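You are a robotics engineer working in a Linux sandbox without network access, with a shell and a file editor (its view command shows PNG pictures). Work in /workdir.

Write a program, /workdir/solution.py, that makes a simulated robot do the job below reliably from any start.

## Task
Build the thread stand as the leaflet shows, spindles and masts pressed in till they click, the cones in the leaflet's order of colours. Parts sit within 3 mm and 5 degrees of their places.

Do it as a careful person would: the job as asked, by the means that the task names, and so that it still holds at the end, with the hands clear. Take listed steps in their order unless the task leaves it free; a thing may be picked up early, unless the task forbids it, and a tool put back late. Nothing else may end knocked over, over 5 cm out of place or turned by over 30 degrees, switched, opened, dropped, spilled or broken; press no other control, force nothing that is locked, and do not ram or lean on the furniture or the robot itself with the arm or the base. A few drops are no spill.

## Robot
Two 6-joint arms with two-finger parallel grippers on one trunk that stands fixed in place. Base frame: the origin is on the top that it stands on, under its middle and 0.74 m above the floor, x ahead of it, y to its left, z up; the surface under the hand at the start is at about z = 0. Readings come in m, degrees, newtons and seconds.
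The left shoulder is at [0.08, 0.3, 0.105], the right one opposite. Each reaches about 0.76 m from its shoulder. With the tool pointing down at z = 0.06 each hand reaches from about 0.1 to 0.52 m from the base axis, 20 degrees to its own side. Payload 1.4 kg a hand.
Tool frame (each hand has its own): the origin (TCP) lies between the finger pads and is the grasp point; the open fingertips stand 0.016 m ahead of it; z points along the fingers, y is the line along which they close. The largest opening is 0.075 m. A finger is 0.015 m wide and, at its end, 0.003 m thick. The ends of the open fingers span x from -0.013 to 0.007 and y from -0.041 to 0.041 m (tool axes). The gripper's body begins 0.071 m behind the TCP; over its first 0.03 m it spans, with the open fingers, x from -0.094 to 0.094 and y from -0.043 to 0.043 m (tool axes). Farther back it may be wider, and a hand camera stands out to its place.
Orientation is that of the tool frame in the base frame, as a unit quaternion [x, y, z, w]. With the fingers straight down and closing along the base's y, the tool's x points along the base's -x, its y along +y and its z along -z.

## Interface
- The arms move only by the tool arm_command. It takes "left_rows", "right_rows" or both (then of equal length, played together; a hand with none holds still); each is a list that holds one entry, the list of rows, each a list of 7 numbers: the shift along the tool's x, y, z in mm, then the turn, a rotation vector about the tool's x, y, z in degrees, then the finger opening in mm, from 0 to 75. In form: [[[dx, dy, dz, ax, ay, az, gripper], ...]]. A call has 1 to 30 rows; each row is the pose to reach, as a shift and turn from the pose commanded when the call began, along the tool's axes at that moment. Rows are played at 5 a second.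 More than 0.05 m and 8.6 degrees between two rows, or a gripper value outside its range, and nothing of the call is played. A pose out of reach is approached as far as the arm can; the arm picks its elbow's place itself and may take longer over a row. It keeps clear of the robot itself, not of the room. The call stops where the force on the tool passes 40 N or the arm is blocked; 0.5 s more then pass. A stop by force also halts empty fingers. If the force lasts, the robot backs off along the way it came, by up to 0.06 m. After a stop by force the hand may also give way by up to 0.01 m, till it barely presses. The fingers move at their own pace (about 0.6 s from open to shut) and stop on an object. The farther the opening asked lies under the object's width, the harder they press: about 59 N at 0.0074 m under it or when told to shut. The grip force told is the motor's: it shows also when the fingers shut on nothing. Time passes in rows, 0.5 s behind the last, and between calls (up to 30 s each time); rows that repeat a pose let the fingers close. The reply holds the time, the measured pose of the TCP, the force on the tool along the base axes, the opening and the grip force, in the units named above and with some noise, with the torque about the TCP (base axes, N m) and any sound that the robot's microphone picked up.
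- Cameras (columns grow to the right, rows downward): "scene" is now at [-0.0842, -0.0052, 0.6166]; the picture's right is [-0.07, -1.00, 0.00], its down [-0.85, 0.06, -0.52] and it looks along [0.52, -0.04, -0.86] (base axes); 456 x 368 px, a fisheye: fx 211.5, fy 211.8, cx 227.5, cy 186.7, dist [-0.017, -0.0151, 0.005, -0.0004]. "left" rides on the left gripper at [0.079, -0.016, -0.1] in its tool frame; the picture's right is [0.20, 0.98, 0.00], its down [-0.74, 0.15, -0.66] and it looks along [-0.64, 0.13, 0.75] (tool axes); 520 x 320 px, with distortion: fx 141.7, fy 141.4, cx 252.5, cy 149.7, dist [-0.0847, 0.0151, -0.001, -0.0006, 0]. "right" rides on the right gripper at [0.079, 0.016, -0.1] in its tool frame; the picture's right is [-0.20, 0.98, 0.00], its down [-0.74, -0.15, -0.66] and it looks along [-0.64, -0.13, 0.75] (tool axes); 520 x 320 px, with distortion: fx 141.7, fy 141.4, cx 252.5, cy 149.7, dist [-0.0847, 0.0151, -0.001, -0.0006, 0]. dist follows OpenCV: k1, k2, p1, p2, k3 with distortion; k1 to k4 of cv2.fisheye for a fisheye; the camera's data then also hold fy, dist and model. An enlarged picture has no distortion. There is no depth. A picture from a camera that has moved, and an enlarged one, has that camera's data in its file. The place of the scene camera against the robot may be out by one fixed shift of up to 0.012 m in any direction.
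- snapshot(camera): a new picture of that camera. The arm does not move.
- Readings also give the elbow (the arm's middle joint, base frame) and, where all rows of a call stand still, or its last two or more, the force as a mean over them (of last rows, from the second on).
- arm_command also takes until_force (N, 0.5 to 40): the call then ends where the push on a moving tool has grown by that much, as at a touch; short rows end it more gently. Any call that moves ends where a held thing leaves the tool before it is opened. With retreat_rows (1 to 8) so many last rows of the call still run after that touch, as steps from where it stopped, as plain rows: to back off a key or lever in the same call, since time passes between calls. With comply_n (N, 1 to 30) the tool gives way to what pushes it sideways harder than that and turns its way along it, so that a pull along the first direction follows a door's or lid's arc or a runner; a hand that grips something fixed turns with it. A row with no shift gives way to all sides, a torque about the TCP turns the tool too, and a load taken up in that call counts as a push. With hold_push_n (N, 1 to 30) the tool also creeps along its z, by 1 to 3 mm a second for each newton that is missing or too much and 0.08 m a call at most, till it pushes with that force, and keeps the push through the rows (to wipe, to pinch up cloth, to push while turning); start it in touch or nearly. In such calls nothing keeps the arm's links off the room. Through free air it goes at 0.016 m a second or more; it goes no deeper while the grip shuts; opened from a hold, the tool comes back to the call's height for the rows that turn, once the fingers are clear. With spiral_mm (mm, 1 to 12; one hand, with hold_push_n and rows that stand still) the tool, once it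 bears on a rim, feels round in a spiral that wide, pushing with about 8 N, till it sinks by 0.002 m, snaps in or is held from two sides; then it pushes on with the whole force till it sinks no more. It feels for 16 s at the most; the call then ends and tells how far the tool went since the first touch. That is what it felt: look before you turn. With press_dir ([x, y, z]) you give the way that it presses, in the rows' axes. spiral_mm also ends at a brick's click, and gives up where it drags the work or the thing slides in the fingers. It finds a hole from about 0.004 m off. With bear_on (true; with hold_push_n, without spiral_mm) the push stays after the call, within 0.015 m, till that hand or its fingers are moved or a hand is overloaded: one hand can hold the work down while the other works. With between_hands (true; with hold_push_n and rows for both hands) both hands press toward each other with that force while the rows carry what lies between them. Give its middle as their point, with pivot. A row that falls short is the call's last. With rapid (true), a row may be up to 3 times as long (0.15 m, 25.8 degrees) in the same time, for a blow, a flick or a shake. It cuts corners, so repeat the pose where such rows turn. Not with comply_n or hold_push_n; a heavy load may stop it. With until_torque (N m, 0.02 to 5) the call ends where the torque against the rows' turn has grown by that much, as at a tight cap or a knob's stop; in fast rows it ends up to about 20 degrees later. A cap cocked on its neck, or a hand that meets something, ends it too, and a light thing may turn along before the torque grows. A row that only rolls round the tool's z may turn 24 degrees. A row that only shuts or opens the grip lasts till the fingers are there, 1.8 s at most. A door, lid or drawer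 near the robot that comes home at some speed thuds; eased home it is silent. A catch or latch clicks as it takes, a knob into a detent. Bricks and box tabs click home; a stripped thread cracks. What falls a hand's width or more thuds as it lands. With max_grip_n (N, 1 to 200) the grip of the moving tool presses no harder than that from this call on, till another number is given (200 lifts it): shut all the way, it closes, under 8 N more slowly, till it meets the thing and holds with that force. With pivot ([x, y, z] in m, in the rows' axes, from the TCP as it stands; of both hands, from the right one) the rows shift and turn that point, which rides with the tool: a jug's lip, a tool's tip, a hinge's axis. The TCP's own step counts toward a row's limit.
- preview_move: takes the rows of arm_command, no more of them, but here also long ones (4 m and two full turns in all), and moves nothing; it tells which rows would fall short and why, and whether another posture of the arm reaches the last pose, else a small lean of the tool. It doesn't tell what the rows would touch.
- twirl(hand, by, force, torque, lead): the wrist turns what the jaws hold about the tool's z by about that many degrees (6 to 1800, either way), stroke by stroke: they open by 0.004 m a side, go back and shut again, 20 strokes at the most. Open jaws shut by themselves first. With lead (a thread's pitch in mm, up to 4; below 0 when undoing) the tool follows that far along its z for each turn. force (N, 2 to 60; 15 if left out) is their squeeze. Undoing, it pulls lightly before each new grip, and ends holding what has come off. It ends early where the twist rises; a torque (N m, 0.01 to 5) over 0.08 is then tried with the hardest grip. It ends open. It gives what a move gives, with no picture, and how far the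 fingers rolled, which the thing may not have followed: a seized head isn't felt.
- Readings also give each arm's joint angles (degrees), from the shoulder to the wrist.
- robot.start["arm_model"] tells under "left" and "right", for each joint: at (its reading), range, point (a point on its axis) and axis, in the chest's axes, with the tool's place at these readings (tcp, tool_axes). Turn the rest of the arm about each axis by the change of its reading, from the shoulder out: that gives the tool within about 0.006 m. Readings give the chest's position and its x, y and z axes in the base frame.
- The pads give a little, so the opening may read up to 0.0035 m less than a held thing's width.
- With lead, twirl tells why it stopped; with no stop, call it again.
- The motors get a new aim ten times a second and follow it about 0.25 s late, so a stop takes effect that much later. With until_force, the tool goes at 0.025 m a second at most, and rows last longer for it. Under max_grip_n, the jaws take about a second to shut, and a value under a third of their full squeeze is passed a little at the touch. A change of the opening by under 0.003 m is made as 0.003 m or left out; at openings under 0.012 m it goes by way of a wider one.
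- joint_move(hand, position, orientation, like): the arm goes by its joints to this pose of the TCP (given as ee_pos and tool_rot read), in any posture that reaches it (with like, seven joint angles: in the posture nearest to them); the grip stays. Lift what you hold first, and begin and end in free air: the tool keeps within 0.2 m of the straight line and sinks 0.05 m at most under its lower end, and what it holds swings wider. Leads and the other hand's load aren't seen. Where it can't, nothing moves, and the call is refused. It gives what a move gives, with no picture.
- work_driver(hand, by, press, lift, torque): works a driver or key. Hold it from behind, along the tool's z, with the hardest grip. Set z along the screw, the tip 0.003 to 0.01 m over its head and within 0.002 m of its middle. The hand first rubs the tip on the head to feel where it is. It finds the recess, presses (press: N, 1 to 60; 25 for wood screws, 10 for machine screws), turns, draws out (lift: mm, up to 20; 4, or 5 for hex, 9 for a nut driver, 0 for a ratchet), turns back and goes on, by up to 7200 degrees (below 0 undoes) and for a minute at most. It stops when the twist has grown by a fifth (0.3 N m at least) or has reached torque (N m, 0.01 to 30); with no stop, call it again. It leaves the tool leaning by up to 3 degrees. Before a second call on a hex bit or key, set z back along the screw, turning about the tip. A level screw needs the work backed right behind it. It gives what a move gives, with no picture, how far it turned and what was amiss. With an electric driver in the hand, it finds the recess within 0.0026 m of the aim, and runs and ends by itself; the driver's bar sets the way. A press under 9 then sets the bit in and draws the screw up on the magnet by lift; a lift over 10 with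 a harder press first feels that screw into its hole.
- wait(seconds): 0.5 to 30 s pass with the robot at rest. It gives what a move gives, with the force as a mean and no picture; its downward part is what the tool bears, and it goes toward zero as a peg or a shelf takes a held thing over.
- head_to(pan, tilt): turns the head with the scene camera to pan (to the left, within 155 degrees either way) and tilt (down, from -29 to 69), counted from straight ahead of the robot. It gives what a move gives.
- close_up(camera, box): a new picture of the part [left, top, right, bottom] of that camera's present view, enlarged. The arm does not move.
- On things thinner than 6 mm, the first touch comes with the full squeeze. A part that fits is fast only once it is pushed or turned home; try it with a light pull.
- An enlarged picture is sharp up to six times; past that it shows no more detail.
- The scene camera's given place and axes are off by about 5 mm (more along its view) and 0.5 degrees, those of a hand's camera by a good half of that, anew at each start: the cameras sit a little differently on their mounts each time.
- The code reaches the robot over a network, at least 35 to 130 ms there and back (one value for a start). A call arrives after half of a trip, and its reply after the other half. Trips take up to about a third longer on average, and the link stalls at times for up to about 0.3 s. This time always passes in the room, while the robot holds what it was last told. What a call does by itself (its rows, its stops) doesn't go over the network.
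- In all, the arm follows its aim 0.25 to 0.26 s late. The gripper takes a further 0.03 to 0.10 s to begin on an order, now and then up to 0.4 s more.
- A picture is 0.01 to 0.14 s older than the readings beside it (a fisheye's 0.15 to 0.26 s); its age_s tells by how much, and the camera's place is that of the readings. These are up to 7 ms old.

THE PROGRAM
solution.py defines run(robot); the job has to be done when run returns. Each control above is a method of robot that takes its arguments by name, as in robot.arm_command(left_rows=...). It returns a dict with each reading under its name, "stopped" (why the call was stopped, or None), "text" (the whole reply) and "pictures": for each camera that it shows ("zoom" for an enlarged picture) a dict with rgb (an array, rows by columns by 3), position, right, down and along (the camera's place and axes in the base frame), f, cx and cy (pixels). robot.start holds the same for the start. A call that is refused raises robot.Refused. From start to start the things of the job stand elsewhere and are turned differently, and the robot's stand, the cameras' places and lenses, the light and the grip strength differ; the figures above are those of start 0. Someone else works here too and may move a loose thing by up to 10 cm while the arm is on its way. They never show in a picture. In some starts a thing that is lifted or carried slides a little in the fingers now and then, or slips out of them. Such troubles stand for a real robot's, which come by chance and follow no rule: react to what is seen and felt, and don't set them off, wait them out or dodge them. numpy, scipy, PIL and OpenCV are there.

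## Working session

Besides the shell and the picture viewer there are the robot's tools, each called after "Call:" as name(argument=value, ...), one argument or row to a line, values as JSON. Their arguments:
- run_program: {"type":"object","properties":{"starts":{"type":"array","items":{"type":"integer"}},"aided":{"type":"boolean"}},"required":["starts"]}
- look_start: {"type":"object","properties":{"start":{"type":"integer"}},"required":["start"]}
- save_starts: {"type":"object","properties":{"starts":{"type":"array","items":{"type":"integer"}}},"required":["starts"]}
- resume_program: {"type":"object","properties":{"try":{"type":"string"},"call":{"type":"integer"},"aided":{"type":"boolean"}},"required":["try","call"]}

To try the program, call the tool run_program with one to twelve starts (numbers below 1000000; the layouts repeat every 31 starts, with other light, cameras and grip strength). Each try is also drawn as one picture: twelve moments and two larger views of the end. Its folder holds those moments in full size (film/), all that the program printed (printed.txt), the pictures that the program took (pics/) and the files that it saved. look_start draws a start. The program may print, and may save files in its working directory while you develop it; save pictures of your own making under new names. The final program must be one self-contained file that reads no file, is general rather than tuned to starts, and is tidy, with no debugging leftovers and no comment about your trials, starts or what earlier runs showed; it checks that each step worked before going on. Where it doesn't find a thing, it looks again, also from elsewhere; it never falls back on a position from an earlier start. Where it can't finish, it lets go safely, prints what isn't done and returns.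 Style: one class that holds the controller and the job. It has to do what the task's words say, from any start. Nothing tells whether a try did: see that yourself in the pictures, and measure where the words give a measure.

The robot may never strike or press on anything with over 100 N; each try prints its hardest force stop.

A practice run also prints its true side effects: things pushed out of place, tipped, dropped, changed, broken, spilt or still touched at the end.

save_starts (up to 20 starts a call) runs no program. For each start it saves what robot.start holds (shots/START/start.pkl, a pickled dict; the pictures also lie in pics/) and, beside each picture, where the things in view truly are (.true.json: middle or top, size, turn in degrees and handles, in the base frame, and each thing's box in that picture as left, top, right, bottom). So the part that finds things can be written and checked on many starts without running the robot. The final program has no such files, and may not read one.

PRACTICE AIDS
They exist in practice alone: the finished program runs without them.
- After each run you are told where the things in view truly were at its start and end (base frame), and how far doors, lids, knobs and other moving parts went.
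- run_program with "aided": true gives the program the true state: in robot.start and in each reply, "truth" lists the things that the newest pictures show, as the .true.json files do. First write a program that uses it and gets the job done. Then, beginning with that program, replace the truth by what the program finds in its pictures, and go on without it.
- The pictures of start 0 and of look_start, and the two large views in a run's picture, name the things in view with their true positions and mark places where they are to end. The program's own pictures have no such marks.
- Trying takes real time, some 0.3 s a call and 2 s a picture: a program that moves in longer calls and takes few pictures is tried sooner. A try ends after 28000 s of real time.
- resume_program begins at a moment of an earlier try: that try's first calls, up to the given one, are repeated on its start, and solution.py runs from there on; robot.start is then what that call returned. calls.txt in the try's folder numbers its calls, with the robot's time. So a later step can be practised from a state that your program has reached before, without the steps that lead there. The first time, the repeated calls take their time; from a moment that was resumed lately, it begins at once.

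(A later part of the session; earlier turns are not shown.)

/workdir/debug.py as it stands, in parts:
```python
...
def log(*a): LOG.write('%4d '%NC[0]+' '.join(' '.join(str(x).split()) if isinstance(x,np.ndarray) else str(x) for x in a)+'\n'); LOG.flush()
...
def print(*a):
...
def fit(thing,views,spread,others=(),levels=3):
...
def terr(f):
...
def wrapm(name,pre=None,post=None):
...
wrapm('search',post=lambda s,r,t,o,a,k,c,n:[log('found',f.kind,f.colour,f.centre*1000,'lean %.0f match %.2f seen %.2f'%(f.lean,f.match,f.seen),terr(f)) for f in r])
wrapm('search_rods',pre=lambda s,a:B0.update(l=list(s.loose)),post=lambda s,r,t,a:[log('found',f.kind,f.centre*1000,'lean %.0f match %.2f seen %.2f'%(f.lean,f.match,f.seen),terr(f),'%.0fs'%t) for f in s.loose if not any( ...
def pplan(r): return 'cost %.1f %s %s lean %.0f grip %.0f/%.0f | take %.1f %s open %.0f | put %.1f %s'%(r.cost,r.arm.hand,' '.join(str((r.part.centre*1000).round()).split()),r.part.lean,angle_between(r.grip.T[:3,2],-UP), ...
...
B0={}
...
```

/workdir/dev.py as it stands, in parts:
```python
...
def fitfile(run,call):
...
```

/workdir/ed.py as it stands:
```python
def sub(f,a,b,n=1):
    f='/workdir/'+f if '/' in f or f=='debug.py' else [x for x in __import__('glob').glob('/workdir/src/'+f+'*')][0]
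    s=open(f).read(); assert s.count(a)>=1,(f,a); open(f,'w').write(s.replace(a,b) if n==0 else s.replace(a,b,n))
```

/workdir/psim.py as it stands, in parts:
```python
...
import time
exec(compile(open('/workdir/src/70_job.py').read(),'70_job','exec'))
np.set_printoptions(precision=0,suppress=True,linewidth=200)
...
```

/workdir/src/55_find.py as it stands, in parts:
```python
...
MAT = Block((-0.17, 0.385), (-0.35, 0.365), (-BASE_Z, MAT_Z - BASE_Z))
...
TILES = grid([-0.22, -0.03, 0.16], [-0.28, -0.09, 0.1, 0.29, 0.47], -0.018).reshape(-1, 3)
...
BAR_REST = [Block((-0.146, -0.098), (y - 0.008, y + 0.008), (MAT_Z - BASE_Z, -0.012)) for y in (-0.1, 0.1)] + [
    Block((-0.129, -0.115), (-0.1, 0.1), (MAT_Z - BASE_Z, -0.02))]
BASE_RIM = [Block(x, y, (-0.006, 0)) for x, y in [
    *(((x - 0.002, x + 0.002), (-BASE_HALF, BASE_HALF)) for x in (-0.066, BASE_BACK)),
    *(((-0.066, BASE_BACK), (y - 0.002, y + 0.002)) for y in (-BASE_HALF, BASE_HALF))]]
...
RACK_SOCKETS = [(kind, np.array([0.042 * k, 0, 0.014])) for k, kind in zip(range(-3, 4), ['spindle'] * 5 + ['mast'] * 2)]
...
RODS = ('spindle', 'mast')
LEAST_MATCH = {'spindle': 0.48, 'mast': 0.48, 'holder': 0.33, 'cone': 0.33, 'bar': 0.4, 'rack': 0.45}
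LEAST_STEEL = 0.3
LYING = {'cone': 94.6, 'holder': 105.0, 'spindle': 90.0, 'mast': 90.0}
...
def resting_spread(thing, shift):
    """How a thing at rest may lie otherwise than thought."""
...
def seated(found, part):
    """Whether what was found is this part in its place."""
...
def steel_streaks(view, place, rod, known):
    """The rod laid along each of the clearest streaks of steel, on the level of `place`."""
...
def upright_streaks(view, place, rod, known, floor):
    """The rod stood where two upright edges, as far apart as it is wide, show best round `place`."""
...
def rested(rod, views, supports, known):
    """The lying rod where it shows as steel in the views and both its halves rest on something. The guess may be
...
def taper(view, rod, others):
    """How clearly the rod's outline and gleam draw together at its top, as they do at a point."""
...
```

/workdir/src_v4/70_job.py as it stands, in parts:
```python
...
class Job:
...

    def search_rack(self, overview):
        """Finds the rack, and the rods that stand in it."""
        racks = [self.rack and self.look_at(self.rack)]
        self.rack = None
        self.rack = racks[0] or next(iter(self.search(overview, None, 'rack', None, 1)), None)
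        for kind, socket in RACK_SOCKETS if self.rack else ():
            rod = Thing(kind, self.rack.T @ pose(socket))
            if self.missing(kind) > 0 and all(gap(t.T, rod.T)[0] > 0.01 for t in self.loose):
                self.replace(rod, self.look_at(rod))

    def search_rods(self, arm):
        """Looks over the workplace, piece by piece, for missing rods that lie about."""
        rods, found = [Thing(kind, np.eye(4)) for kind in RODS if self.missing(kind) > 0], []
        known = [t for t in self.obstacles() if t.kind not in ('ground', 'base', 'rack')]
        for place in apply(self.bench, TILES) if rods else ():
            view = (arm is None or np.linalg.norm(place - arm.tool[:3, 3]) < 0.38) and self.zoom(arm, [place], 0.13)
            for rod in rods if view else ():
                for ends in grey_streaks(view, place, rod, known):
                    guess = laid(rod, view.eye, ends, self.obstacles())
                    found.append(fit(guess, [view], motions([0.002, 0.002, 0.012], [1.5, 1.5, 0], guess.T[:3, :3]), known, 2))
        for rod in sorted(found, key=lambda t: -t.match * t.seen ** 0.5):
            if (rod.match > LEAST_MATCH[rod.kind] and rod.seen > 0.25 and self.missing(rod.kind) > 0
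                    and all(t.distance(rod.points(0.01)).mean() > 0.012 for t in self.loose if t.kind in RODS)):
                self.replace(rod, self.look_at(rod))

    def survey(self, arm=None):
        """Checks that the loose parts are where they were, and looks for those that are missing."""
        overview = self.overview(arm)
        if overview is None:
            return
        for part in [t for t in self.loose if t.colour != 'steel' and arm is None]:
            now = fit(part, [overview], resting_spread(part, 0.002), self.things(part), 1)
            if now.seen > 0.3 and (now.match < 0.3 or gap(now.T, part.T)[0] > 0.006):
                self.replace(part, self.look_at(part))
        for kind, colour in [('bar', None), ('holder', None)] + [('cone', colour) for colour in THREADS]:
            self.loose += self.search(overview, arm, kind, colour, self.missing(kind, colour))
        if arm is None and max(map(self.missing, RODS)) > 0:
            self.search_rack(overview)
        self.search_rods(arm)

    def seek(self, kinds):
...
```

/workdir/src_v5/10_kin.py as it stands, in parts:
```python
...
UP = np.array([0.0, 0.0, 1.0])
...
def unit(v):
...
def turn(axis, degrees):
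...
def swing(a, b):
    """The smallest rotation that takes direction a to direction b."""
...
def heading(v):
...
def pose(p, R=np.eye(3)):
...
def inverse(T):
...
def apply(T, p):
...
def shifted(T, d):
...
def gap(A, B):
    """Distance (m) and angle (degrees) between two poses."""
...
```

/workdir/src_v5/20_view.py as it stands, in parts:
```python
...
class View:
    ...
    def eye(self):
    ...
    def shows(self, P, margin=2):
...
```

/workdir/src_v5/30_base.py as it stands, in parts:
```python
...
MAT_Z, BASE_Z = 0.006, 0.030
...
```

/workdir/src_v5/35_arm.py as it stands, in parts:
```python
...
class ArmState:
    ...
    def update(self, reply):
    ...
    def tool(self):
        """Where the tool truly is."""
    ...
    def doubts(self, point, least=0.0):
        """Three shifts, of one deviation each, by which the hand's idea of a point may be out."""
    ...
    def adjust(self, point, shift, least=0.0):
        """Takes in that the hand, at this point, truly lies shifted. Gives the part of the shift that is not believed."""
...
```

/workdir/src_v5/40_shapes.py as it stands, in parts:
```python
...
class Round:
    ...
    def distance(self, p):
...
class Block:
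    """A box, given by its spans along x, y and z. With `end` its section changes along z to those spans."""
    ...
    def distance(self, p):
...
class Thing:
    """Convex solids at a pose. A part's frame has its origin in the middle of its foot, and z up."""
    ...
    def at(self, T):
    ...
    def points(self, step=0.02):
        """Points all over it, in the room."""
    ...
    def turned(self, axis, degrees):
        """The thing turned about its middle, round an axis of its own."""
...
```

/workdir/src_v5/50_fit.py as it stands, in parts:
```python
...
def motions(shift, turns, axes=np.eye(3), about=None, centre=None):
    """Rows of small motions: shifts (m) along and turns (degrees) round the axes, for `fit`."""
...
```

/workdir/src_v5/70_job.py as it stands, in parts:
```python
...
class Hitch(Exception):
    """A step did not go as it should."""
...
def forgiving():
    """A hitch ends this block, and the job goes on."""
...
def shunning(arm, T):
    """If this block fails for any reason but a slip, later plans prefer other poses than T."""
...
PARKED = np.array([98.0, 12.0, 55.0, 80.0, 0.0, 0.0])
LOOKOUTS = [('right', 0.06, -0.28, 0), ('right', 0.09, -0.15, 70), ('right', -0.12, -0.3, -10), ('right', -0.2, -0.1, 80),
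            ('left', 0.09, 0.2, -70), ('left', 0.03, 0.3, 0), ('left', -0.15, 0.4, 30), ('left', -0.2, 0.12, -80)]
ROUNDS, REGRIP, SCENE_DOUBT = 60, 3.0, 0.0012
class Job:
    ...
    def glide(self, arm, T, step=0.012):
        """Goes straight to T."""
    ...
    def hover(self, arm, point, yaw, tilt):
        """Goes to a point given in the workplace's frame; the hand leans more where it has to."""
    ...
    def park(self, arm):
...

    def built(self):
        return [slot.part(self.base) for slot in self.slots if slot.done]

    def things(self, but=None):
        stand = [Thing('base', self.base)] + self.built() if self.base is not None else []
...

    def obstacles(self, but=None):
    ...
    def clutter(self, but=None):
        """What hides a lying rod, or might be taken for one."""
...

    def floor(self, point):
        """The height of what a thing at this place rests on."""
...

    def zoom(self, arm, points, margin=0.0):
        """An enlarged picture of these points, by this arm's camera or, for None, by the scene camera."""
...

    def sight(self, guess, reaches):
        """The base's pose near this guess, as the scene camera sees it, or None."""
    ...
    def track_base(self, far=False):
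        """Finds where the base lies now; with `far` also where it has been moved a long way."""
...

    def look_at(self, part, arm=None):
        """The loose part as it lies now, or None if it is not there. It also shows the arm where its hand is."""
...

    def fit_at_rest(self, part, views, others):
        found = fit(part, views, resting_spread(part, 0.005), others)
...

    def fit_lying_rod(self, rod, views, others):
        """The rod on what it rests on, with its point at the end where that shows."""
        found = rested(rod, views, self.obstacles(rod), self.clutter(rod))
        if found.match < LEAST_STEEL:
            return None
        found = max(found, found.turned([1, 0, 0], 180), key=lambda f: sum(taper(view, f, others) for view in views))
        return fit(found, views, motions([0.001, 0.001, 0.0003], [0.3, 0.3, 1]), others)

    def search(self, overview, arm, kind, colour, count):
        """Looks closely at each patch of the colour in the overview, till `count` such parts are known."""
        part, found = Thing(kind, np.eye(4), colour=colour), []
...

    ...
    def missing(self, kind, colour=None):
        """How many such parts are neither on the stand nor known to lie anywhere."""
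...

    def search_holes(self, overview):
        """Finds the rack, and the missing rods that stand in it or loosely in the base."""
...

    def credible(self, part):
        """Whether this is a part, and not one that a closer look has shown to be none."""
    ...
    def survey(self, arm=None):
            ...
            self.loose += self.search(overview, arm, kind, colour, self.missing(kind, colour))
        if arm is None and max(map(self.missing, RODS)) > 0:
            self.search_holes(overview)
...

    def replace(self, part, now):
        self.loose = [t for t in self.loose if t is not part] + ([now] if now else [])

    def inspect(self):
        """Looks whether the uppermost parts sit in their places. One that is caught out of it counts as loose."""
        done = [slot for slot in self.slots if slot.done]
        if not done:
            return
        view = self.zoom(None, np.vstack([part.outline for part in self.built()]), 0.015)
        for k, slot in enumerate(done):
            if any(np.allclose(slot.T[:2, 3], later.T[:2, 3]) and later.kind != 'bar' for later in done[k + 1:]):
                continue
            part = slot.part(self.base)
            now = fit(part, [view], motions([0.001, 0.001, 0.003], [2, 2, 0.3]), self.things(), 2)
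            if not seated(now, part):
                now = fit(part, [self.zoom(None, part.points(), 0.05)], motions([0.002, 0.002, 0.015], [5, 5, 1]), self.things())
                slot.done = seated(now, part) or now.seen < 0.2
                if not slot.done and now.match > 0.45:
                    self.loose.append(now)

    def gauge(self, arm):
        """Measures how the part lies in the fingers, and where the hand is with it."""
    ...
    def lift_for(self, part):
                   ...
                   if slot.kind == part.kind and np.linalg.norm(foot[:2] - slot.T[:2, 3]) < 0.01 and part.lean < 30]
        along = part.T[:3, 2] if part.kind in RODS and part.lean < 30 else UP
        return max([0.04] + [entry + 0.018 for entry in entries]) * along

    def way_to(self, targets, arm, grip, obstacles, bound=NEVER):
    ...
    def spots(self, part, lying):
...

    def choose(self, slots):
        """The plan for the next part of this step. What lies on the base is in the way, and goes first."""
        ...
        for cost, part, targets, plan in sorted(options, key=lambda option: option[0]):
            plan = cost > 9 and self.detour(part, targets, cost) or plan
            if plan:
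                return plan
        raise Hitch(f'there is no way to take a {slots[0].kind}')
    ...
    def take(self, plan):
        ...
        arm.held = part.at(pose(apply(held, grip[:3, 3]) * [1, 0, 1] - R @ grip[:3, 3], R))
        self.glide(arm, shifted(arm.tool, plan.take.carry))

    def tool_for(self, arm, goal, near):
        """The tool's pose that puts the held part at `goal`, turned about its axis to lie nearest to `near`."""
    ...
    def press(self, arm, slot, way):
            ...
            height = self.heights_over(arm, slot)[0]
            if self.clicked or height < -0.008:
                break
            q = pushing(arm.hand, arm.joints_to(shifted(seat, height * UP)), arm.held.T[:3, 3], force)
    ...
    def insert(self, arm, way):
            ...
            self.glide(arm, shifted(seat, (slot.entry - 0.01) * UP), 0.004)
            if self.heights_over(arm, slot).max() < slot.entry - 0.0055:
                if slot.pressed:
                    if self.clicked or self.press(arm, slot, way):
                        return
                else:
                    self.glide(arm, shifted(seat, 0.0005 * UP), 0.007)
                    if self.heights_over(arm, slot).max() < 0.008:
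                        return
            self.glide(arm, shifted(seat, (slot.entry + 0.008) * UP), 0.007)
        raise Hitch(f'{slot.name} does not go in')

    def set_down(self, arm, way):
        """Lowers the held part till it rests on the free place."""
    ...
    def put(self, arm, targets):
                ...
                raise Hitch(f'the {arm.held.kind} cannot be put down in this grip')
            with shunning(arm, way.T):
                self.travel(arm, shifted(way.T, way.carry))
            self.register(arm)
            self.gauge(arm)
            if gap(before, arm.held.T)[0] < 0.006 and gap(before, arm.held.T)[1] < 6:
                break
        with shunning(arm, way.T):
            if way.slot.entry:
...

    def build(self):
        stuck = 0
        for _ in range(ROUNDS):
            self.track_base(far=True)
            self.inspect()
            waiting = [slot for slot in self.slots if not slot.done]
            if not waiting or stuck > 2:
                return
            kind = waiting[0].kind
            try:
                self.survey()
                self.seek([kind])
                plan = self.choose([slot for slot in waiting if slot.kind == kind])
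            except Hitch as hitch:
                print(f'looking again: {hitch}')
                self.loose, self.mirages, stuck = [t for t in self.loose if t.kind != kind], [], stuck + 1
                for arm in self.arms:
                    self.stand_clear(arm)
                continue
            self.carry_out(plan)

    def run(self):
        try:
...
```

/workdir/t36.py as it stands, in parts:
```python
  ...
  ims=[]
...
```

View /workdir/view/m.png

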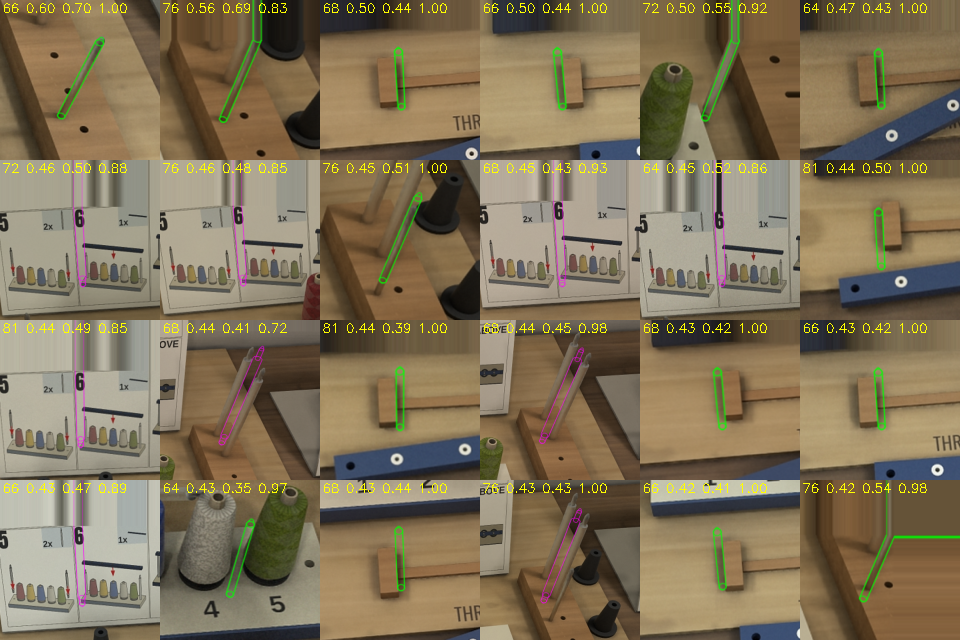

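```bash
cd /workdir && python3 - <<'E'
from ed import sub
import re
# --- finding
sub('55','''    out = [rod.at(pose(feet[i, j])) for i, j in sorted(peaks, key=lambda at: -score[tuple(at)])[:3]]
    for o, sc in zip(out, sorted(score[tuple(peaks.T)])[::-1]): o.match = sc
    return out
''','''    return [rod.at(pose(feet[i, j])) for i, j in sorted(peaks, key=lambda at: -score[tuple(at)])[:3]]
''')
sub('55',"& (score > 0.15))\n    return [rod.at(pose(feet","& (score > 0.25))\n    return [rod.at(pose(feet")
sub('55','''    """The lying rod where it shows as steel in the views and both its halves rest on something. The guess may be
    far out along the last view's line of sight."""''','''    """The lying rod where it shows as steel in all the views and both its halves rest on something. The guess may
    be far out along the last view's line of sight."""''')
sub('55',"rod.radius + 0.05]","rod.radius + 0.1]")
sub('55',"steps = 0.02 * sight","steps = 0.035 * sight")
sub('55',"for size in 0.7 ** np.arange(10):","for size in 0.72 ** np.r_[0, 0:12]:")
sub('55',"order = np.argsort(unrest / 0.03 - ","order = np.argsort(unrest / (0.03 + 0.2 * size) - ")
sub('55',"steel[:, order[0], 24:].mean(1)).max()","steel[:, order[0], 24:].mean(1)).min()")
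sub('40',"""        self.match, self.seen, self.drift = 0.0, 0.0, np.zeros(3)
""","""        self.match, self.seen, self.drift, self.view = 0.0, 0.0, np.zeros(3), None
""")
E
cat > t46.py <<'E'
from t36 import *
import re,time
np.set_printoptions(precision=1)
S=[('32',293),('32',289),('31',367),('31',300),('34',357),('35',309),('37',259),('39',345),('39',390),('44',165),('46',314),('47',153),('40',167),('40',338),('39',995),('39',1014)]
rng=np.random.default_rng(1); bad=0
for run,call in S:
    (th,f),spread,others,views=fitfile('017_start'+run,call)[0]
    bench=[o for o in others if o.kind=='base'][0].T
    others=[o if o.kind!='rack' else Thing('rack',o.T) for o in others]
    sup=others+[Thing('ground', np.eye(4), [Block((-0.3, 1), (-1, 1), (-0.2, 0))]),Thing('ground', bench, [MAT]), Thing('rest', bench, BAR_REST)]
    known=[o for o in others if o.kind not in('base','rack')]+[Thing('rim',bench,BASE_RIM)]
    r=rested(th,views,sup,known); out=[]
    for k in range(4):
        vs=views if k%2 else views[::-1]
        ends=apply(r.T,np.outer([0,r.height],UP)); ends=ends+unit(ends-vs[-1].eye)*rng.uniform(-0.07,0.07,(2,1))
        R=swing(UP,ends[1]-ends[0]); g=r.at(pose(ends.mean(0)-R@r.middle,R))
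        n=rested(g,vs,sup,known); e=np.linalg.norm(n.centre-r.centre)*1000; out.append('%.0f/%.2f'%(e,n.match)); bad+=e>6
    print(run,call,th.kind,'m %.2f z %.1f'%(r.match,r.centre[2]*1000),out)
print(bad)
E
time python3 t46.py
```

```text
32 293 spindle m 0.71 z 9.0 ['0/0.71', '0/0.71', '0/0.70', '0/0.71']
32 289 spindle m 0.79 z 9.0 ['5/0.77', '0/0.79', '4/0.79', '0/0.78']
31 367 spindle m 0.87 z 3.0 ['1/0.87', '0/0.86', '0/0.87', '0/0.88']
31 300 spindle m 0.55 z 33.0 ['4/0.58', '4/0.55', '3/0.54', '1/0.52']
34 357 spindle m 0.72 z 39.1 ['0/0.73', '0/0.72', '2/0.70', '2/0.70']
35 309 spindle m 0.75 z 9.1 ['0/0.78', '0/0.73', '1/0.76', '0/0.77']
37 259 spindle m 0.49 z 33.0 ['3/0.49', '0/0.52', '1/0.51', '1/0.49']
39 345 spindle m 0.74 z 25.5 ['0/0.74', '0/0.74', '3/0.72', '0/0.74']
39 390 spindle m 0.78 z 3.0 ['0/0.78', '0/0.78', '0/0.79', '0/0.77']
44 165 spindle m 0.70 z 33.0 ['0/0.70', '0/0.69', '0/0.70', '1/0.71']
46 314 spindle m 0.86 z 39.2 ['0/0.85', '0/0.86', '3/0.84', '0/0.86']
47 153 spindle m 0.68 z 33.1 ['1/0.68', '1/0.68', '0/0.65', '1/0.67']
40 167 spindle m 0.57 z 33.0 ['0/0.56', '0/0.56', '0/0.56', '0/0.57']
40 338 spindle m 0.87 z 3.0 ['0/0.87', '1/0.87', '1/0.87', '1/0.84']
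39 995 mast m 0.40 z 11.5 ['1/0.43', '2/0.42', '0/0.40', '0/0.43']
39 1014 mast m 0.42 z 11.5 ['0/0.46', '0/0.45', '0/0.43', '0/0.41']
0
real	0m39.807s
user	0m39.298s
sys	0m0.499s
```

```bash
cd /workdir && python3 - <<'E'
from ed import sub
s=open('src/70_job.py').read()
def between(a,b,new):
    global s
    i=s.index(a); j=s.index(b,i); s=s[:i]+new+s[j:]
between("    def floor(self, point):","    def zoom(",'''    def floor(self, P):
        """The height of what things at these places rest on."""
        supports = [Thing('mat', self.bench, [MAT]), Thing('base', self.base)] + ([self.rack] if self.rack else [])
        return np.max([t.box[1, 2] * (t.distance(P * [1, 1, 0] + MAT_Z * UP) < 0.001) for t in supports], axis=0)

''')
between("    def look_at(self, part","    def fit_at_rest(",'''    def look_at(self, part, arm=None, margin=0.025):
        """The loose part as it lies now, or None if it is not there. It also shows the arm where its hand is."""
        near, far = arm and self.zoom(arm, part.points(), margin), self.zoom(None, part.points(), 0.02)
        views, others = [view for view in (near, far) if view], self.things(part)
        if near:
            near.doubts = arm.doubts(part.centre, SCENE_DOUBT)
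        found = views and (self.fit_lying_rod if part.view else self.fit_at_rest)(part, views, others)
        if not found:
            return None
        if near:
            found = found.at(shifted(found.T, -arm.adjust(found.centre, -found.drift, SCENE_DOUBT)))
        found.view = part.view
        return found

''')
between("    def fit_lying_rod(","    def search(self",'''    def fit_lying_rod(self, rod, views, others):
        """The rod where the nearest view agrees with the one that it was found in, with its point where that shows."""
        found = rested(rod, [views[0], rod.view], self.obstacles(rod), self.clutter(rod))
        if found.match < LEAST_STEEL:
            return None
        found = max(found, found.turned([1, 0, 0], 180),
                    key=lambda f: sum(taper(view, f, others) for view in views + [rod.view]))
        return fit(found, views, motions([0.001, 0.001, 0.0003], [0.3, 0.3, 1]), others)

''')
between("    def search_holes(","    def credible(",'''    def search_rack(self, overview):
        """Finds the rack, and the missing rods that stand in it."""
        before, now = self.rack, self.rack and self.look_at(self.rack)
        self.rack = None
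        self.rack = now or next(iter(self.search(overview, None, 'rack', None, 1)), before)
        if before and gap(before.T, self.rack.T)[0] > 0.005:
            self.loose = [t for t in self.loose if t.kind not in RODS]
        self.search_places(Thing(kind, self.rack.T @ pose(socket)) for kind, socket in RACK_SOCKETS if self.rack)

    def search_stand(self):
        """Finds missing parts of the present step that have fallen into one of its places."""
        slots = self.step()
        self.search_places(Thing(slot.kind, shifted(self.base, 0.006 * slot.pressed * UP) @ slot.T, colour=colour)
                           for slot in slots for colour in sorted({s.colour for s in slots}))

    def search_places(self, guesses):
        for part in guesses:
            if self.missing(part.kind, part.colour) > 0 and all(gap(t.T, part.T)[0] > 0.01 for t in self.loose):
                self.loose += filter(self.credible, [self.look_at(part)])

    def glimpses(self, arm):
        """What looks like a missing rod to one camera, as it goes over the workplace piece by piece."""
        rods = [Thing(kind, np.eye(4)) for kind in RODS if self.missing(kind) > 0]
        supports, known, found = self.obstacles(), self.clutter(), []
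        for rod, place in product(rods, apply(self.bench, TILES)):
            view = (arm is None or np.linalg.norm(place - arm.tool[:3, 3]) < 0.38) and self.zoom(arm, [place], 0.14)
            for guess in steel_streaks(view, place, rod, known) if view else ():
                now = rested(guess, [view], supports, known)
                now.view = view
                found += [now] if now.match > LEAST_STEEL else []
            view = arm is None and self.zoom(None, [place, place + rod.height * UP], 0.11)
            for guess in upright_streaks(view, place, rod, self.built() + self.loose, self.floor) if view else ():
                spread = motions([0.005, 0.001, 0.0003], [0.5, 0.5, 0], turn(UP, heading(guess.centre - view.eye)))
                now = fit(guess, [view], spread, self.things(), 2)
                found += [now] if now.match > 0.54 and now.seen > 0.4 else []
        return sorted(found, key=lambda t: -t.match * t.height)

    def search_rods(self, arm):
        """Looks for missing rods that lie or stand about, and checks each from elsewhere with a hand's camera."""
        for rod in self.glimpses(arm)[:6]:
            nearest = sorted(LOOKOUTS, key=lambda out: np.linalg.norm(apply(self.bench, out.place) - rod.centre))
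            for lookout in nearest[:3]:
                if self.missing(rod.kind) > 0 and self.credible(rod) and self.apart(rod):
                    other = self.look_out(lookout)
                    if rod.view is None or np.linalg.norm(rod.view.eye - apply(other.tool, other.mount[:3, 3])) > 0.08:
                        now = self.look_at(rod, other, 0.07)
                        if now and self.apart(now):
                            self.loose.append(now)
                            break
            else:
                self.mirages.append(rod)

    def apart(self, rod):
        """Whether this rod is another than those that are known."""
        return all(t.distance(rod.points(0.01)).mean() > 0.008 for t in self.things() if t.kind in RODS)

''')
between("        if arm is None and max(map(self.missing, RODS)) > 0:","    def replace(",'''        if arm is None:
            if max(map(self.missing, RODS)) > 0:
                self.search_rack(overview)
            self.search_stand()

    def look_out(self, lookout):
        arm, other = sorted(self.arms, key=lambda a: a.hand != lookout.hand)
        self.park(other)
        self.hover(arm, lookout.place, lookout.yaw, 25)
        return arm

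    def seek(self, kinds):
        """Looks round, also with the hands' cameras, till no part of these kinds is missing."""
        for lookout in [None] + LOOKOUTS:
            if max(map(self.missing, kinds)) <= 0:
                break
            arm = lookout and self.look_out(lookout)
            if arm:
                self.survey(arm)
            self.search_rods(arm)
        for arm in self.arms:
            self.park(arm)

''')
between("    def inspect(self):","    def gauge(",'''    def inspect(self):
        """Whether the uppermost parts sit in their places. One that is caught out of it counts as loose."""
        done, parts = [slot for slot in self.slots if slot.done], self.built()
        view = parts and self.zoom(None, np.vstack([part.outline for part in parts]), 0.015)
        for k, (slot, part) in enumerate(zip(done, parts)):
            if any(t.kind != 'bar' and np.linalg.norm((t.T - part.T)[:2, 3]) < 0.012 for t in parts[k + 1:] + self.loose):
                continue
            now = fit(part, [view], motions([0.001, 0.001, 0.003], [2, 2, 0.3]), self.things(), 2)
            if not seated(now, part):
                now = fit(part, [self.zoom(None, part.points(), 0.05)], motions([0.002, 0.002, 0.015], [5, 5, 1]), self.things())
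                astray = now.match > 0.5 and not seated(now, part)
                slot.done = not astray and (slot.pressed or seated(now, part) or now.seen < 0.2)
                self.loose += [now] if astray else []
        return all(slot.done for slot in done)

''')
between("    def built(self):","    def things(",'''    def step(self):
        """The empty places of the leaflet's first step that is not done."""
        waiting = [slot for slot in self.slots if not slot.done]
        return [slot for slot in waiting if slot.kind == waiting[0].kind]

    def built(self):
        return [slot.part(self.base) for slot in self.slots if slot.done]

''')
between("LOOKOUTS = [","ROUNDS,",'''Lookout = namedtuple('Lookout', 'hand place yaw')
LOOKOUTS = [Lookout(hand, [x, y, 0.21], yaw) for hand, x, y, yaw in (
    ('right', 0.06, -0.28, 0), ('right', 0.09, -0.15, 70), ('right', -0.12, -0.3, -10), ('right', -0.2, -0.1, 80),
    ('left', 0.09, 0.2, -70), ('left', 0.03, 0.3, 0), ('left', -0.15, 0.4, 30), ('left', -0.2, 0.12, -80))]
''')
between("    def build(self):","    def run(self):",'''    def build(self):
        stuck = 0
        for _ in range(ROUNDS):
            self.track_base(far=True)
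            self.survey()
            if not self.inspect():
                continue
            slots = self.step()
            if not slots or stuck > 2:
                return
            try:
                self.seek([slots[0].kind])
                plan = self.choose(slots)
            except Hitch as hitch:
                print(f'looking again: {hitch}')
                self.loose, self.mirages, stuck = [t for t in self.loose if t.kind != slots[0].kind], [], stuck + 1
                for arm in self.arms:
                    self.stand_clear(arm)
                continue
            self.carry_out(plan)

''')
s=s.replace('''        along = part.T[:3, 2] if part.kind in RODS and part.lean < 30 else UP
        return max([0.04] + [entry + 0.018 for entry in entries]) * along
''','''        return max([0.04] + [entry + 0.018 for entry in entries]) * UP
''')
s=s.replace('''        self.glide(arm, shifted(arm.tool, plan.take.carry))

''','''        self.lift(arm, part, plan.take.carry)

    def lift(self, arm, part, carry):
        """Lifts the gripped part. A rod that leans in its hole is first set upright, or it would take the rack along."""
        start, in_rack = arm.tool, self.rack and part.kind in RODS and self.rack.distance(part.T[:3, 3]) < -0.005
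        if in_rack:
            pivot = apply(part.T, 0.008 * UP)
            start = pose(pivot, swing(part.T[:3, 2], UP)) @ pose(-pivot) @ start
            self.glide(arm, start, 0.004)
        self.glide(arm, shifted(start, carry))
        if in_rack and self.rack_hangs(part.T[:3, 3]):
            self.glide(arm, start)
            arm.held = None
            raise Hitch(f'the {part.kind} sticks in the rack')

    def rack_hangs(self, socket):
        """Whether the rack is seen lifted at this socket."""
        view, others = self.zoom(None, self.rack.points(), 0.04), self.things(self.rack)
        still = fit(self.rack, [view], resting_spread(self.rack, 0.003), others, 2)
        free = fit(self.rack.at(shifted(self.rack.T, 0.012 * UP)), [view], motions([0.004, 0.004, 0.01], [4, 5, 2]), others)
        return free.match > max(still.match + 0.08, 0.4) and apply(free.T @ inverse(self.rack.T), socket)[2] > socket[2] + 0.012

''')
s=s.replace('''            if self.heights_over(arm, slot).max() < slot.entry - 0.0055:
                if slot.pressed:
                    if self.clicked or self.press(arm, slot, way):
                        return
                else:
                    self.glide(arm, shifted(seat, 0.0005 * UP), 0.007)
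                    if self.heights_over(arm, slot).max() < 0.008:
                        return
''','''            depth = slot.entry - self.heights_over(arm, slot).max()
            if slot.pressed and depth > 0.0037 and (self.clicked or self.press(arm, slot, way)):
                return
            if not slot.pressed and depth > 0.0055:
                self.glide(arm, shifted(seat, 0.0005 * UP), 0.007)
                if self.heights_over(arm, slot).max() < 0.008:
                    return
''')
s=s.replace('''            if self.clicked or height < -0.008:
''','''            if self.clicked or height < -0.008 or force > 12 and height > slot.entry - 0.005:
''')
s=s.replace('''    def set_down(self, arm, way):''','''    def back_out(self, arm, slot):
        """Draws the held part straight off the place; one that does not come is to be let go where it is."""
        def depth():
            return slot.entry - self.heights_over(arm, slot).min() if arm.held else -np.inf

        for _ in range(3):
            with forgiving():
                if depth() > -0.004:
                    self.glide(arm, shifted(arm.tool, (depth() + 0.02) * UP), 0.007)
        if depth() > 0:
            arm.held = None

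    def set_down(self, arm, way):''')
s=s.replace('''        with shunning(arm, way.T):
            if way.slot.entry:
                self.insert(arm, way)
            else:
                self.set_down(arm, way)
''','''        try:
            with shunning(arm, way.T):
                (self.insert if way.slot.entry else self.set_down)(arm, way)
        except Hitch:
            self.back_out(arm, way.slot)
            raise
''')
s=s.replace('''    def choose(self, slots):''','''    def make_room(self, part):
        """A plan that takes away a loose thing that lies close beside the part."""
        for other in self.loose:
            if other.kind not in RODS and other is not part and other.distance(part.points(0.01)).min() < 0.03:
                targets = [(spot, REGRIP * lying) for lying in (False, True) for spot in self.spots(other, lying)
                           if spot.part(self.base).distance(part.points(0.01)).min() > 0.05]
                plan = self.plan(other, targets, self.arms, 20)
                if plan:
                    return plan

    def choose(self, slots):''')
s=s.replace('''            plan = cost > 9 and self.detour(part, targets, cost) or plan
''','''            plan = cost > 9 and self.detour(part, targets, cost) or plan
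            plan = (not plan or plan.take.cost > 15) and self.make_room(part) or plan
''')
open('src/70_job.py','w').write(s)
sub('55',"LEAST_STEEL = 0.3","LEAST_STEEL = 0.25")
sub('debug.py',"wrapm('search_rods',pre=lambda s,a:B0.update(l=list(s.loose)),post=lambda s,r,t,a:[log('found',f.kind,f.centre*1000,'lean %.0f match %.2f seen %.2f'%(f.lean,f.match,f.seen),terr(f),'%.0fs'%t) for f in s.loose if not any(f is o for o in B0['l'])])",
"""wrapm('search_rods',pre=lambda s,a:B0.update(l=list(s.loose)),post=lambda s,r,t,a:[log('found',f.kind,f.centre*1000,'lean %.0f'%f.lean,terr(f),'%.0fs'%t) for f in s.loose if not any(f is o for o in B0['l'])])
wrapm('glimpses',post=lambda s,r,t,a:[log('glimpse',a and a.hand,f.kind,f.centre*1000,'lean %.0f match %.2f seen %.2f'%(f.lean,f.match,f.seen),terr(f),'%.0fs'%t) for f in r[:6]])
wrapm('rack_hangs',post=lambda s,r,t,a:log('  hangs',r))
_rested=rested
def rested(rod,views,*a):
    r=_rested(rod,views,*a)
    if len(views)>1: log('   rested',r.centre*1000,'lean %.0f m %.2f'%(r.lean,r.match),terr(r))
    return r""")
E
sh mk.sh; cat runs/018_start74/calls.txt | sed -n 618,630p | cut -c1-100
```

```text
2267 final.py
618 712.8 s close_up
619 713.0 s close_up
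620 713.0 s close_up
621 714.4 s arm_command
622 715.9 s arm_command
623 717.3 s arm_command
624 718.2 s arm_command
625 719.8 s arm_command
626 725.3 s arm_command
627 725.3 s close_up
628 725.5 s close_up
629 725.5 s close_up
630 725.7 s close_up
```

```bash
cd /workdir && ls && wc -l src/*.py && cat mk.sh && cat x_drop.py && cat debug.py
```

```text
__pycache__
a.txt
b.txt
d1.py
d2.py
d3.py
debug.py
dev.py
e1.py
e2.py
ed.py
exp.py
final.py
g1.py
g2.py
main.py
mk.sh
mont.py
pics
prof.out
psim.py
rep.py
rep2.py
replay.py
runs
shots
show.sh
solution.py
src
src_v1
src_v2
src_v3
src_v4
src_v5
start0
t.py
t10.py
t11.py
t12.py
t13.py
t14.py
t15.py
t16.py
t17.py
t18.py
t19.py
t2.py
t20.py
t21.py
t22.py
t23.py
t24.py
t25.py
t26.py
t27.py
t28.py
t29.py
t3.py
t30.py
t31.py
t32.py
t33.py
t34.py
t35.py
t36.py
t37.py
t38.py
t39.py
t4.py
t40.py
t41.py
t42.py
t43.py
t44.py
t45.py
t46.py
t5.py
t6.py
t7.py
t8.py
t9.py
v1.py
v2.py
view
x_drop.py
x_ins.py
x_prev.py
x_rods.py
x_skip.py
   160 src/10_kin.py
    87 src/20_view.py
   182 src/30_base.py
   176 src/35_arm.py
   141 src/40_shapes.py
   163 src/50_fit.py
   245 src/55_find.py
   219 src/60_plan.py
   894 src/70_job.py
  2267 total
cd /workdir; cat src/*.py > final.py; if [ "$1" = final ]; then cp final.py solution.py; else cat final.py debug.py $1 > solution.py; fi; python3 -m py_compile solution.py; wc -l final.py

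# ---- practice: let go of chosen parts on the way, to exercise the recovery
_travel=Job.travel; SEEN={}
_rng=np.random.default_rng(int(time.time()*1000)%100000+os.getpid())
def travel(s,arm,T):
    if arm.held:
        k=arm.held.kind
        if id(CUR[0])!=CUR[1]:
            CUR[1]=id(CUR[0]); SEEN[k]=SEEN.get(k,0)+1
            if SEEN[k] in DROPS.get(k,()):
                points=np.vstack([hand_points(arm.hand,round(1000*arm.width)),apply(arm.held.T,arm.held.surface(0.008))])
                path=route(arm.hand,arm.tool,T,points,s.obstacles()); n=max(2,int(len(path)*_rng.uniform(0.05,0.95)))
                s.follow(arm,[tool_pose(arm.hand,q) for q in path[1:n]])
                log('PRINT FORCED DROP',k,hd(arm.tool)); arm.held=None; arm.opening=arm.width+0.012
                try: s.play(arm,[arm.command]*4)
                except Hitch: pass
                arm.opening=0.0; arm.halted=True
                raise Hitch('the held thing left the tool (forced)')
    return _travel(s,arm,T)
Job.travel=travel
CUR=[None,None]; KEEPP=[]
wrapm('take',pre=lambda s,p:(KEEPP.append(p),CUR.__setitem__(0,p)))
DROPS={k:(int(_rng.integers(1,n+1)),) for k,n,p in (('spindle',5,0.8),('holder',5,0.3),('cone',5,0.4),('mast',2,0.6),('bar',1,0.5)) if _rng.random()<p}; CAP=2400; ROUNDS=50


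# ======== practice only
import os,time,pickle,traceback
np.set_printoptions(precision=1,suppress=True,linewidth=220)
LOG=open('log.txt','w'); os.makedirs('dbg',exist_ok=True); NC=[0]; NP=[0]; JOB=[None]; CTX=['']; DYN=[]
def log(*a): LOG.write('%4d '%NC[0]+' '.join(' '.join(str(x).split()) if isinstance(x,np.ndarray) else str(x) for x in a)+'\n'); LOG.flush()
_print=print
def print(*a):
    log('PRINT',*a)
    if not str(a[0]).startswith(('trying','looking')): _print(*a)
ArmState.force=np.zeros(3)
class Rob:
    def __init__(s,r): s.r=r; s.start=r.start; s.Refused=r.Refused; s.truth=None
    def __getattr__(s,n):
        f=getattr(s.r,n)
        def g(**k):
            NC[0]+=1
            if NC[0]==CAP: raise RuntimeError('call cap')
            r=f(**k)
            if 'truth' in r: s.truth=r['truth']
            if 'left_force' in r:
                for a in JOB[0].arms: a.force=np.array(r[a.hand+'_force'])
            if n not in('close_up','snapshot'):
                ex=[l for l in r['text'].split('\n') if l and not l.startswith(('left_','right_','chest','head ','clock','right joints','left joints','stops so far'))]
                if ex or r['stopped']: log('   TEXT',str(ex)[:200],'w',r['left_gripper_width'],r['right_gripper_width'])
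            return r
        return g
def _draw(view,thing,im,col):
    for s in thing.solids:
        p=apply(inverse(view.T)@thing.T,s.corners)
        if p[:,2].min()<0.01: continue
        uv=view.project(apply(thing.T,s.corners))
        cv2.polylines(im,[np.round(cv2.convexHull(uv.astype(np.float32))*16).astype(np.int32)],True,col,1,cv2.LINE_AA,4)
def pack(v): return ({k:x for k,x in v.data.items() if k!='rgb'},cv2.imencode('.jpg',v.rgb,[1,98])[1],v.T,v.white,[(c.T,[s.corners for s in c.solids]) for c in v.cover])
def packt(L): return [(o.kind,o.colour,o.T) for o in L]
_fit=fit
def fit(thing,views,spread,others=(),levels=3):
    f=_fit(thing,views,spread,others,levels)
    if CTX[0]=='inspect' and levels==2: log('   insp',thing.kind,'d',(f.centre-thing.centre)*1000,'lean %.1f match %.2f seen %.2f'%(f.lean,f.match,f.seen))
    if levels==3 and views:
        ims=[]
        for v in views:
            im=v.rgb.copy(); _draw(v,f,im,(255,0,255)); c=np.zeros((456,im.shape[1],3),np.uint8); c[:im.shape[0]]=im; ims.append(c)
        NP[0]+=1; name='dbg/%04d_%03d_%s'%(NC[0],NP[0],thing.kind)
        cv2.imwrite(name+'.jpg',np.hstack(ims)[...,::-1])
        if KEEP: pickle.dump((packt([thing,f]),spread,packt(others),[pack(v) for v in views]),open(name+'.pkl','wb'))
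        d=difference(f.T,thing.T); log('   fit',thing.kind,'d',d[:3]*1000,np.degrees(d[3:]),'m %.2f s %.2f'%(f.match,f.seen),'dr',f.drift*1000,'nv',len(views),'c',f.centre*1000,'lean %.1f'%f.lean,terr(f))
    return f
KEEP=True; CAP=1500
NAMES={'spindle':'spindle','mast':'mast','holder':'cone holder','cone':'machine cone','bar':'guide bar'}
def terr(f):
    T=JOB[0].robot.truth
    if not T or not hasattr(JOB[0],'to_true'): return ''
    c=apply(JOB[0].to_true,f.centre); L=[(np.linalg.norm(np.array(t['centre'])-c),t) for t in T if t['name']==NAMES.get(f.kind)]
    if not L: return ''
    e,t=min(L,key=lambda x:x[0]); return 'TE %s %s'%(' '.join(str((c-t['centre'])*1000).split()),t['tilt']) if e<0.04 else 'TE none'
def wrapm(name,pre=None,post=None):
    f=getattr(Job,name)
    def g(s,*a,**k):
        if pre: pre(s,*a,**k)
        t=time.process_time()
        r=f(s,*a,**k)
        if post: post(s,r,time.process_time()-t,*a,**k)
        return r
    setattr(Job,name,g)
def hd(T): return 'p%s hd %.0f tilt %.0f'%(' '.join(str((T[:3,3]*1000).round()).split()),heading(T[:3,2]),angle_between(T[:3,2],-UP))
def true_base(T):
    b=[t for t in T or [] if t['name']=='stand base']
    return pose([*b[0]['centre'][:2],0.03],turn(UP,b[0]['yaw']+90))@pose([0.0087,0,0]) if b else None
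def pbase(s,r,t):
    tb=true_base(s.robot.truth or s.robot.start.get('truth'))
    if tb is not None: s.to_true=tb@inverse(s.base)
    log('base',s.base[:3,3]*1000,heading(s.base[:3,0]))
wrapm('find_base',post=pbase)
wrapm('calibrate_mount',post=lambda s,r,t,a:log('mount',a.hand,(a.mount-a.given_mount)[:3,3]*1000))
wrapm('read_leaflet',post=lambda s,r,t:log('colours',r))
wrapm('search',post=lambda s,r,t,o,a,k,c,n:[log('found',f.kind,f.colour,f.centre*1000,'lean %.0f match %.2f seen %.2f'%(f.lean,f.match,f.seen),terr(f)) for f in r])
wrapm('search_rods',pre=lambda s,a:B0.update(l=list(s.loose)),post=lambda s,r,t,a:[log('found',f.kind,f.centre*1000,'lean %.0f'%f.lean,terr(f),'%.0fs'%t) for f in s.loose if not any(f is o for o in B0['l'])])
wrapm('glimpses',post=lambda s,r,t,a:[log('glimpse',a and a.hand,f.kind,f.centre*1000,'lean %.0f match %.2f seen %.2f'%(f.lean,f.match,f.seen),terr(f),'%.0fs'%t) for f in r[:6]])
wrapm('rack_hangs',post=lambda s,r,t,a:log('  hangs',r))
_rested=rested
def rested(rod,views,*a):
    r=_rested(rod,views,*a)
    if len(views)>1: log('   rested',r.centre*1000,'lean %.0f m %.2f'%(r.lean,r.match),terr(r))
    return r
def pplan(r): return 'cost %.1f %s %s lean %.0f grip %.0f/%.0f | take %.1f %s open %.0f | put %.1f %s'%(r.cost,r.arm.hand,' '.join(str((r.part.centre*1000).round()).split()),r.part.lean,angle_between(r.grip.T[:3,2],-UP),r.grip.T[2,3]*1000,r.take.cost,hd(r.take.T),r.take.opening*1000,r.put.cost,hd(r.put.T))
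wrapm('choose',post=lambda s,r,t,sl:log('=== ',r.part.kind,r.part.colour,'->',r.put.slot.name,'%.0fs'%t,pplan(r)))
wrapm('regain_step',post=lambda s,r,t,a:log('  resync',a.hand,a.in_step))
wrapm('hover',pre=lambda s,a,*x:log('  hover',a.hand,x))
B0={}
wrapm('track_base',pre=lambda s,**k:B0.update(b=s.base),post=lambda s,r,t,**k:log('  track FAILED') if s.base is B0['b'] else log('  track',difference(s.base,B0['b'])[[0,1,5]]*1000) if abs(difference(s.base,B0['b'])).max()>0.0015 else None)
wrapm('register',pre=lambda s,a:B0.update(t=a.tool),post=lambda s,r,t,a:log('  reg',r,(a.tool-B0['t'])[:3,3]*1000,'%.0f'%getattr(a,'surprise',0)))
wrapm('settle',pre=lambda s,*a:B0.update(n=NC[0]),post=lambda s,r,t,a,T,P,tol:log('  settle',NC[0]-B0['n'],((apply(T,P)-apply(a.tool,P))*1000).ravel()))
def pglide(s,r,t,a,T,*x):
    P=s.guiding_points(a) if a.held else np.zeros((1,3)); log('  glide',T[:3,3]*1000,'err',((apply(a.tool,P)-apply(T,P))*1000).ravel(),'F',a.force,'w %.1f'%(a.width*1000))
wrapm('glide',post=pglide)
wrapm('travel',post=lambda s,r,t,a,T:log('  travel',a.hand,hd(T),'err',(a.tool-T)[:3,3]*1000,'%.1fs'%t))
wrapm('set_fingers',post=lambda s,r,t,a,o,**k:log('  fingers %.1f'%(a.width*1000)))
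def pdip(s,r,t,a,*x):
    log('  dip',AIMED[0],'->',offs(s,a))
def offs(s,a):
    sl,way=AIMED[1:]; P=s.guiding_points(a); return ((apply(a.tool,P)-apply(shifted(s.tool_for(a,s.base@sl.T,way.T),sl.entry*UP),P))*1000).ravel()
AIMED=[0,0,0]
def paim(s,r,t,a,sl,way,*x): AIMED[1:]=sl,way; AIMED[0]=offs(s,a)
wrapm('dip',post=pdip); wrapm('aim',post=paim)
wrapm('on_pins',post=lambda s,r,t,sl,d:log('  pins',(apply(r,MAST_HOLES)-apply(s.base@sl.T,MAST_HOLES))[:,:2].ravel()*1000))
wrapm('aim',pre=lambda s,a,sl,*x:log('  AIM',sl.name))
def ppress(s,r,t,a,*x,**k):
    import sys
    fr=sys._getframe(); names=[]
    while fr: names.append(fr.f_code.co_name); fr=fr.f_back
    DYN.append((NC[0],a.hand,joints_for(a.hand,a.command),a.q.copy(),a.sense.copy(),a.held and (a.held.kind,a.held.centre),[n for n in names if n in('settle','glide','travel','press','insert','aim','take','put','set_fingers')],a.in_step,a.force))
    if isinstance(CTX[0],Slot) and a.held: sl=CTX[0]; log('   press',(apply(a.tool,s.guiding_points(a))[0]-(s.base@sl.T)[:3,3])*1000,'F',a.force,'w %.1f'%(a.width*1000))
wrapm('play',post=ppress)
wrapm('press',pre=lambda s,a,sl,*x:CTX.__setitem__(0,sl),post=lambda *a:CTX.__setitem__(0,''))
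wrapm('stand_clear',pre=lambda s,a:CTX.__setitem__(0,''))
wrapm('inspect',pre=lambda s:CTX.__setitem__(0,'inspect'),post=lambda *a:CTX.__setitem__(0,''))
def report(job):
    r=job.robot.snapshot(camera='scene'); tb=true_base(r.get('truth'))
    if tb is not None:
        log('END',' | '.join('%s %s %s'%(t['name'].split()[-1],' '.join(str((apply(inverse(tb),t['centre'])*1000).round()).split()),t['tilt']) for t in r['truth'] if t['name'] in NAMES.values()))
    pickle.dump(DYN,open('dyn.pkl','wb'))
def run(robot):
    job=JOB[0]=Job(Rob(robot))
    try: job.run()
    except Exception: log(traceback.format_exc()); _print('CRASH',traceback.format_exc()[-150:])
    report(job)
ROUNDS=30
```

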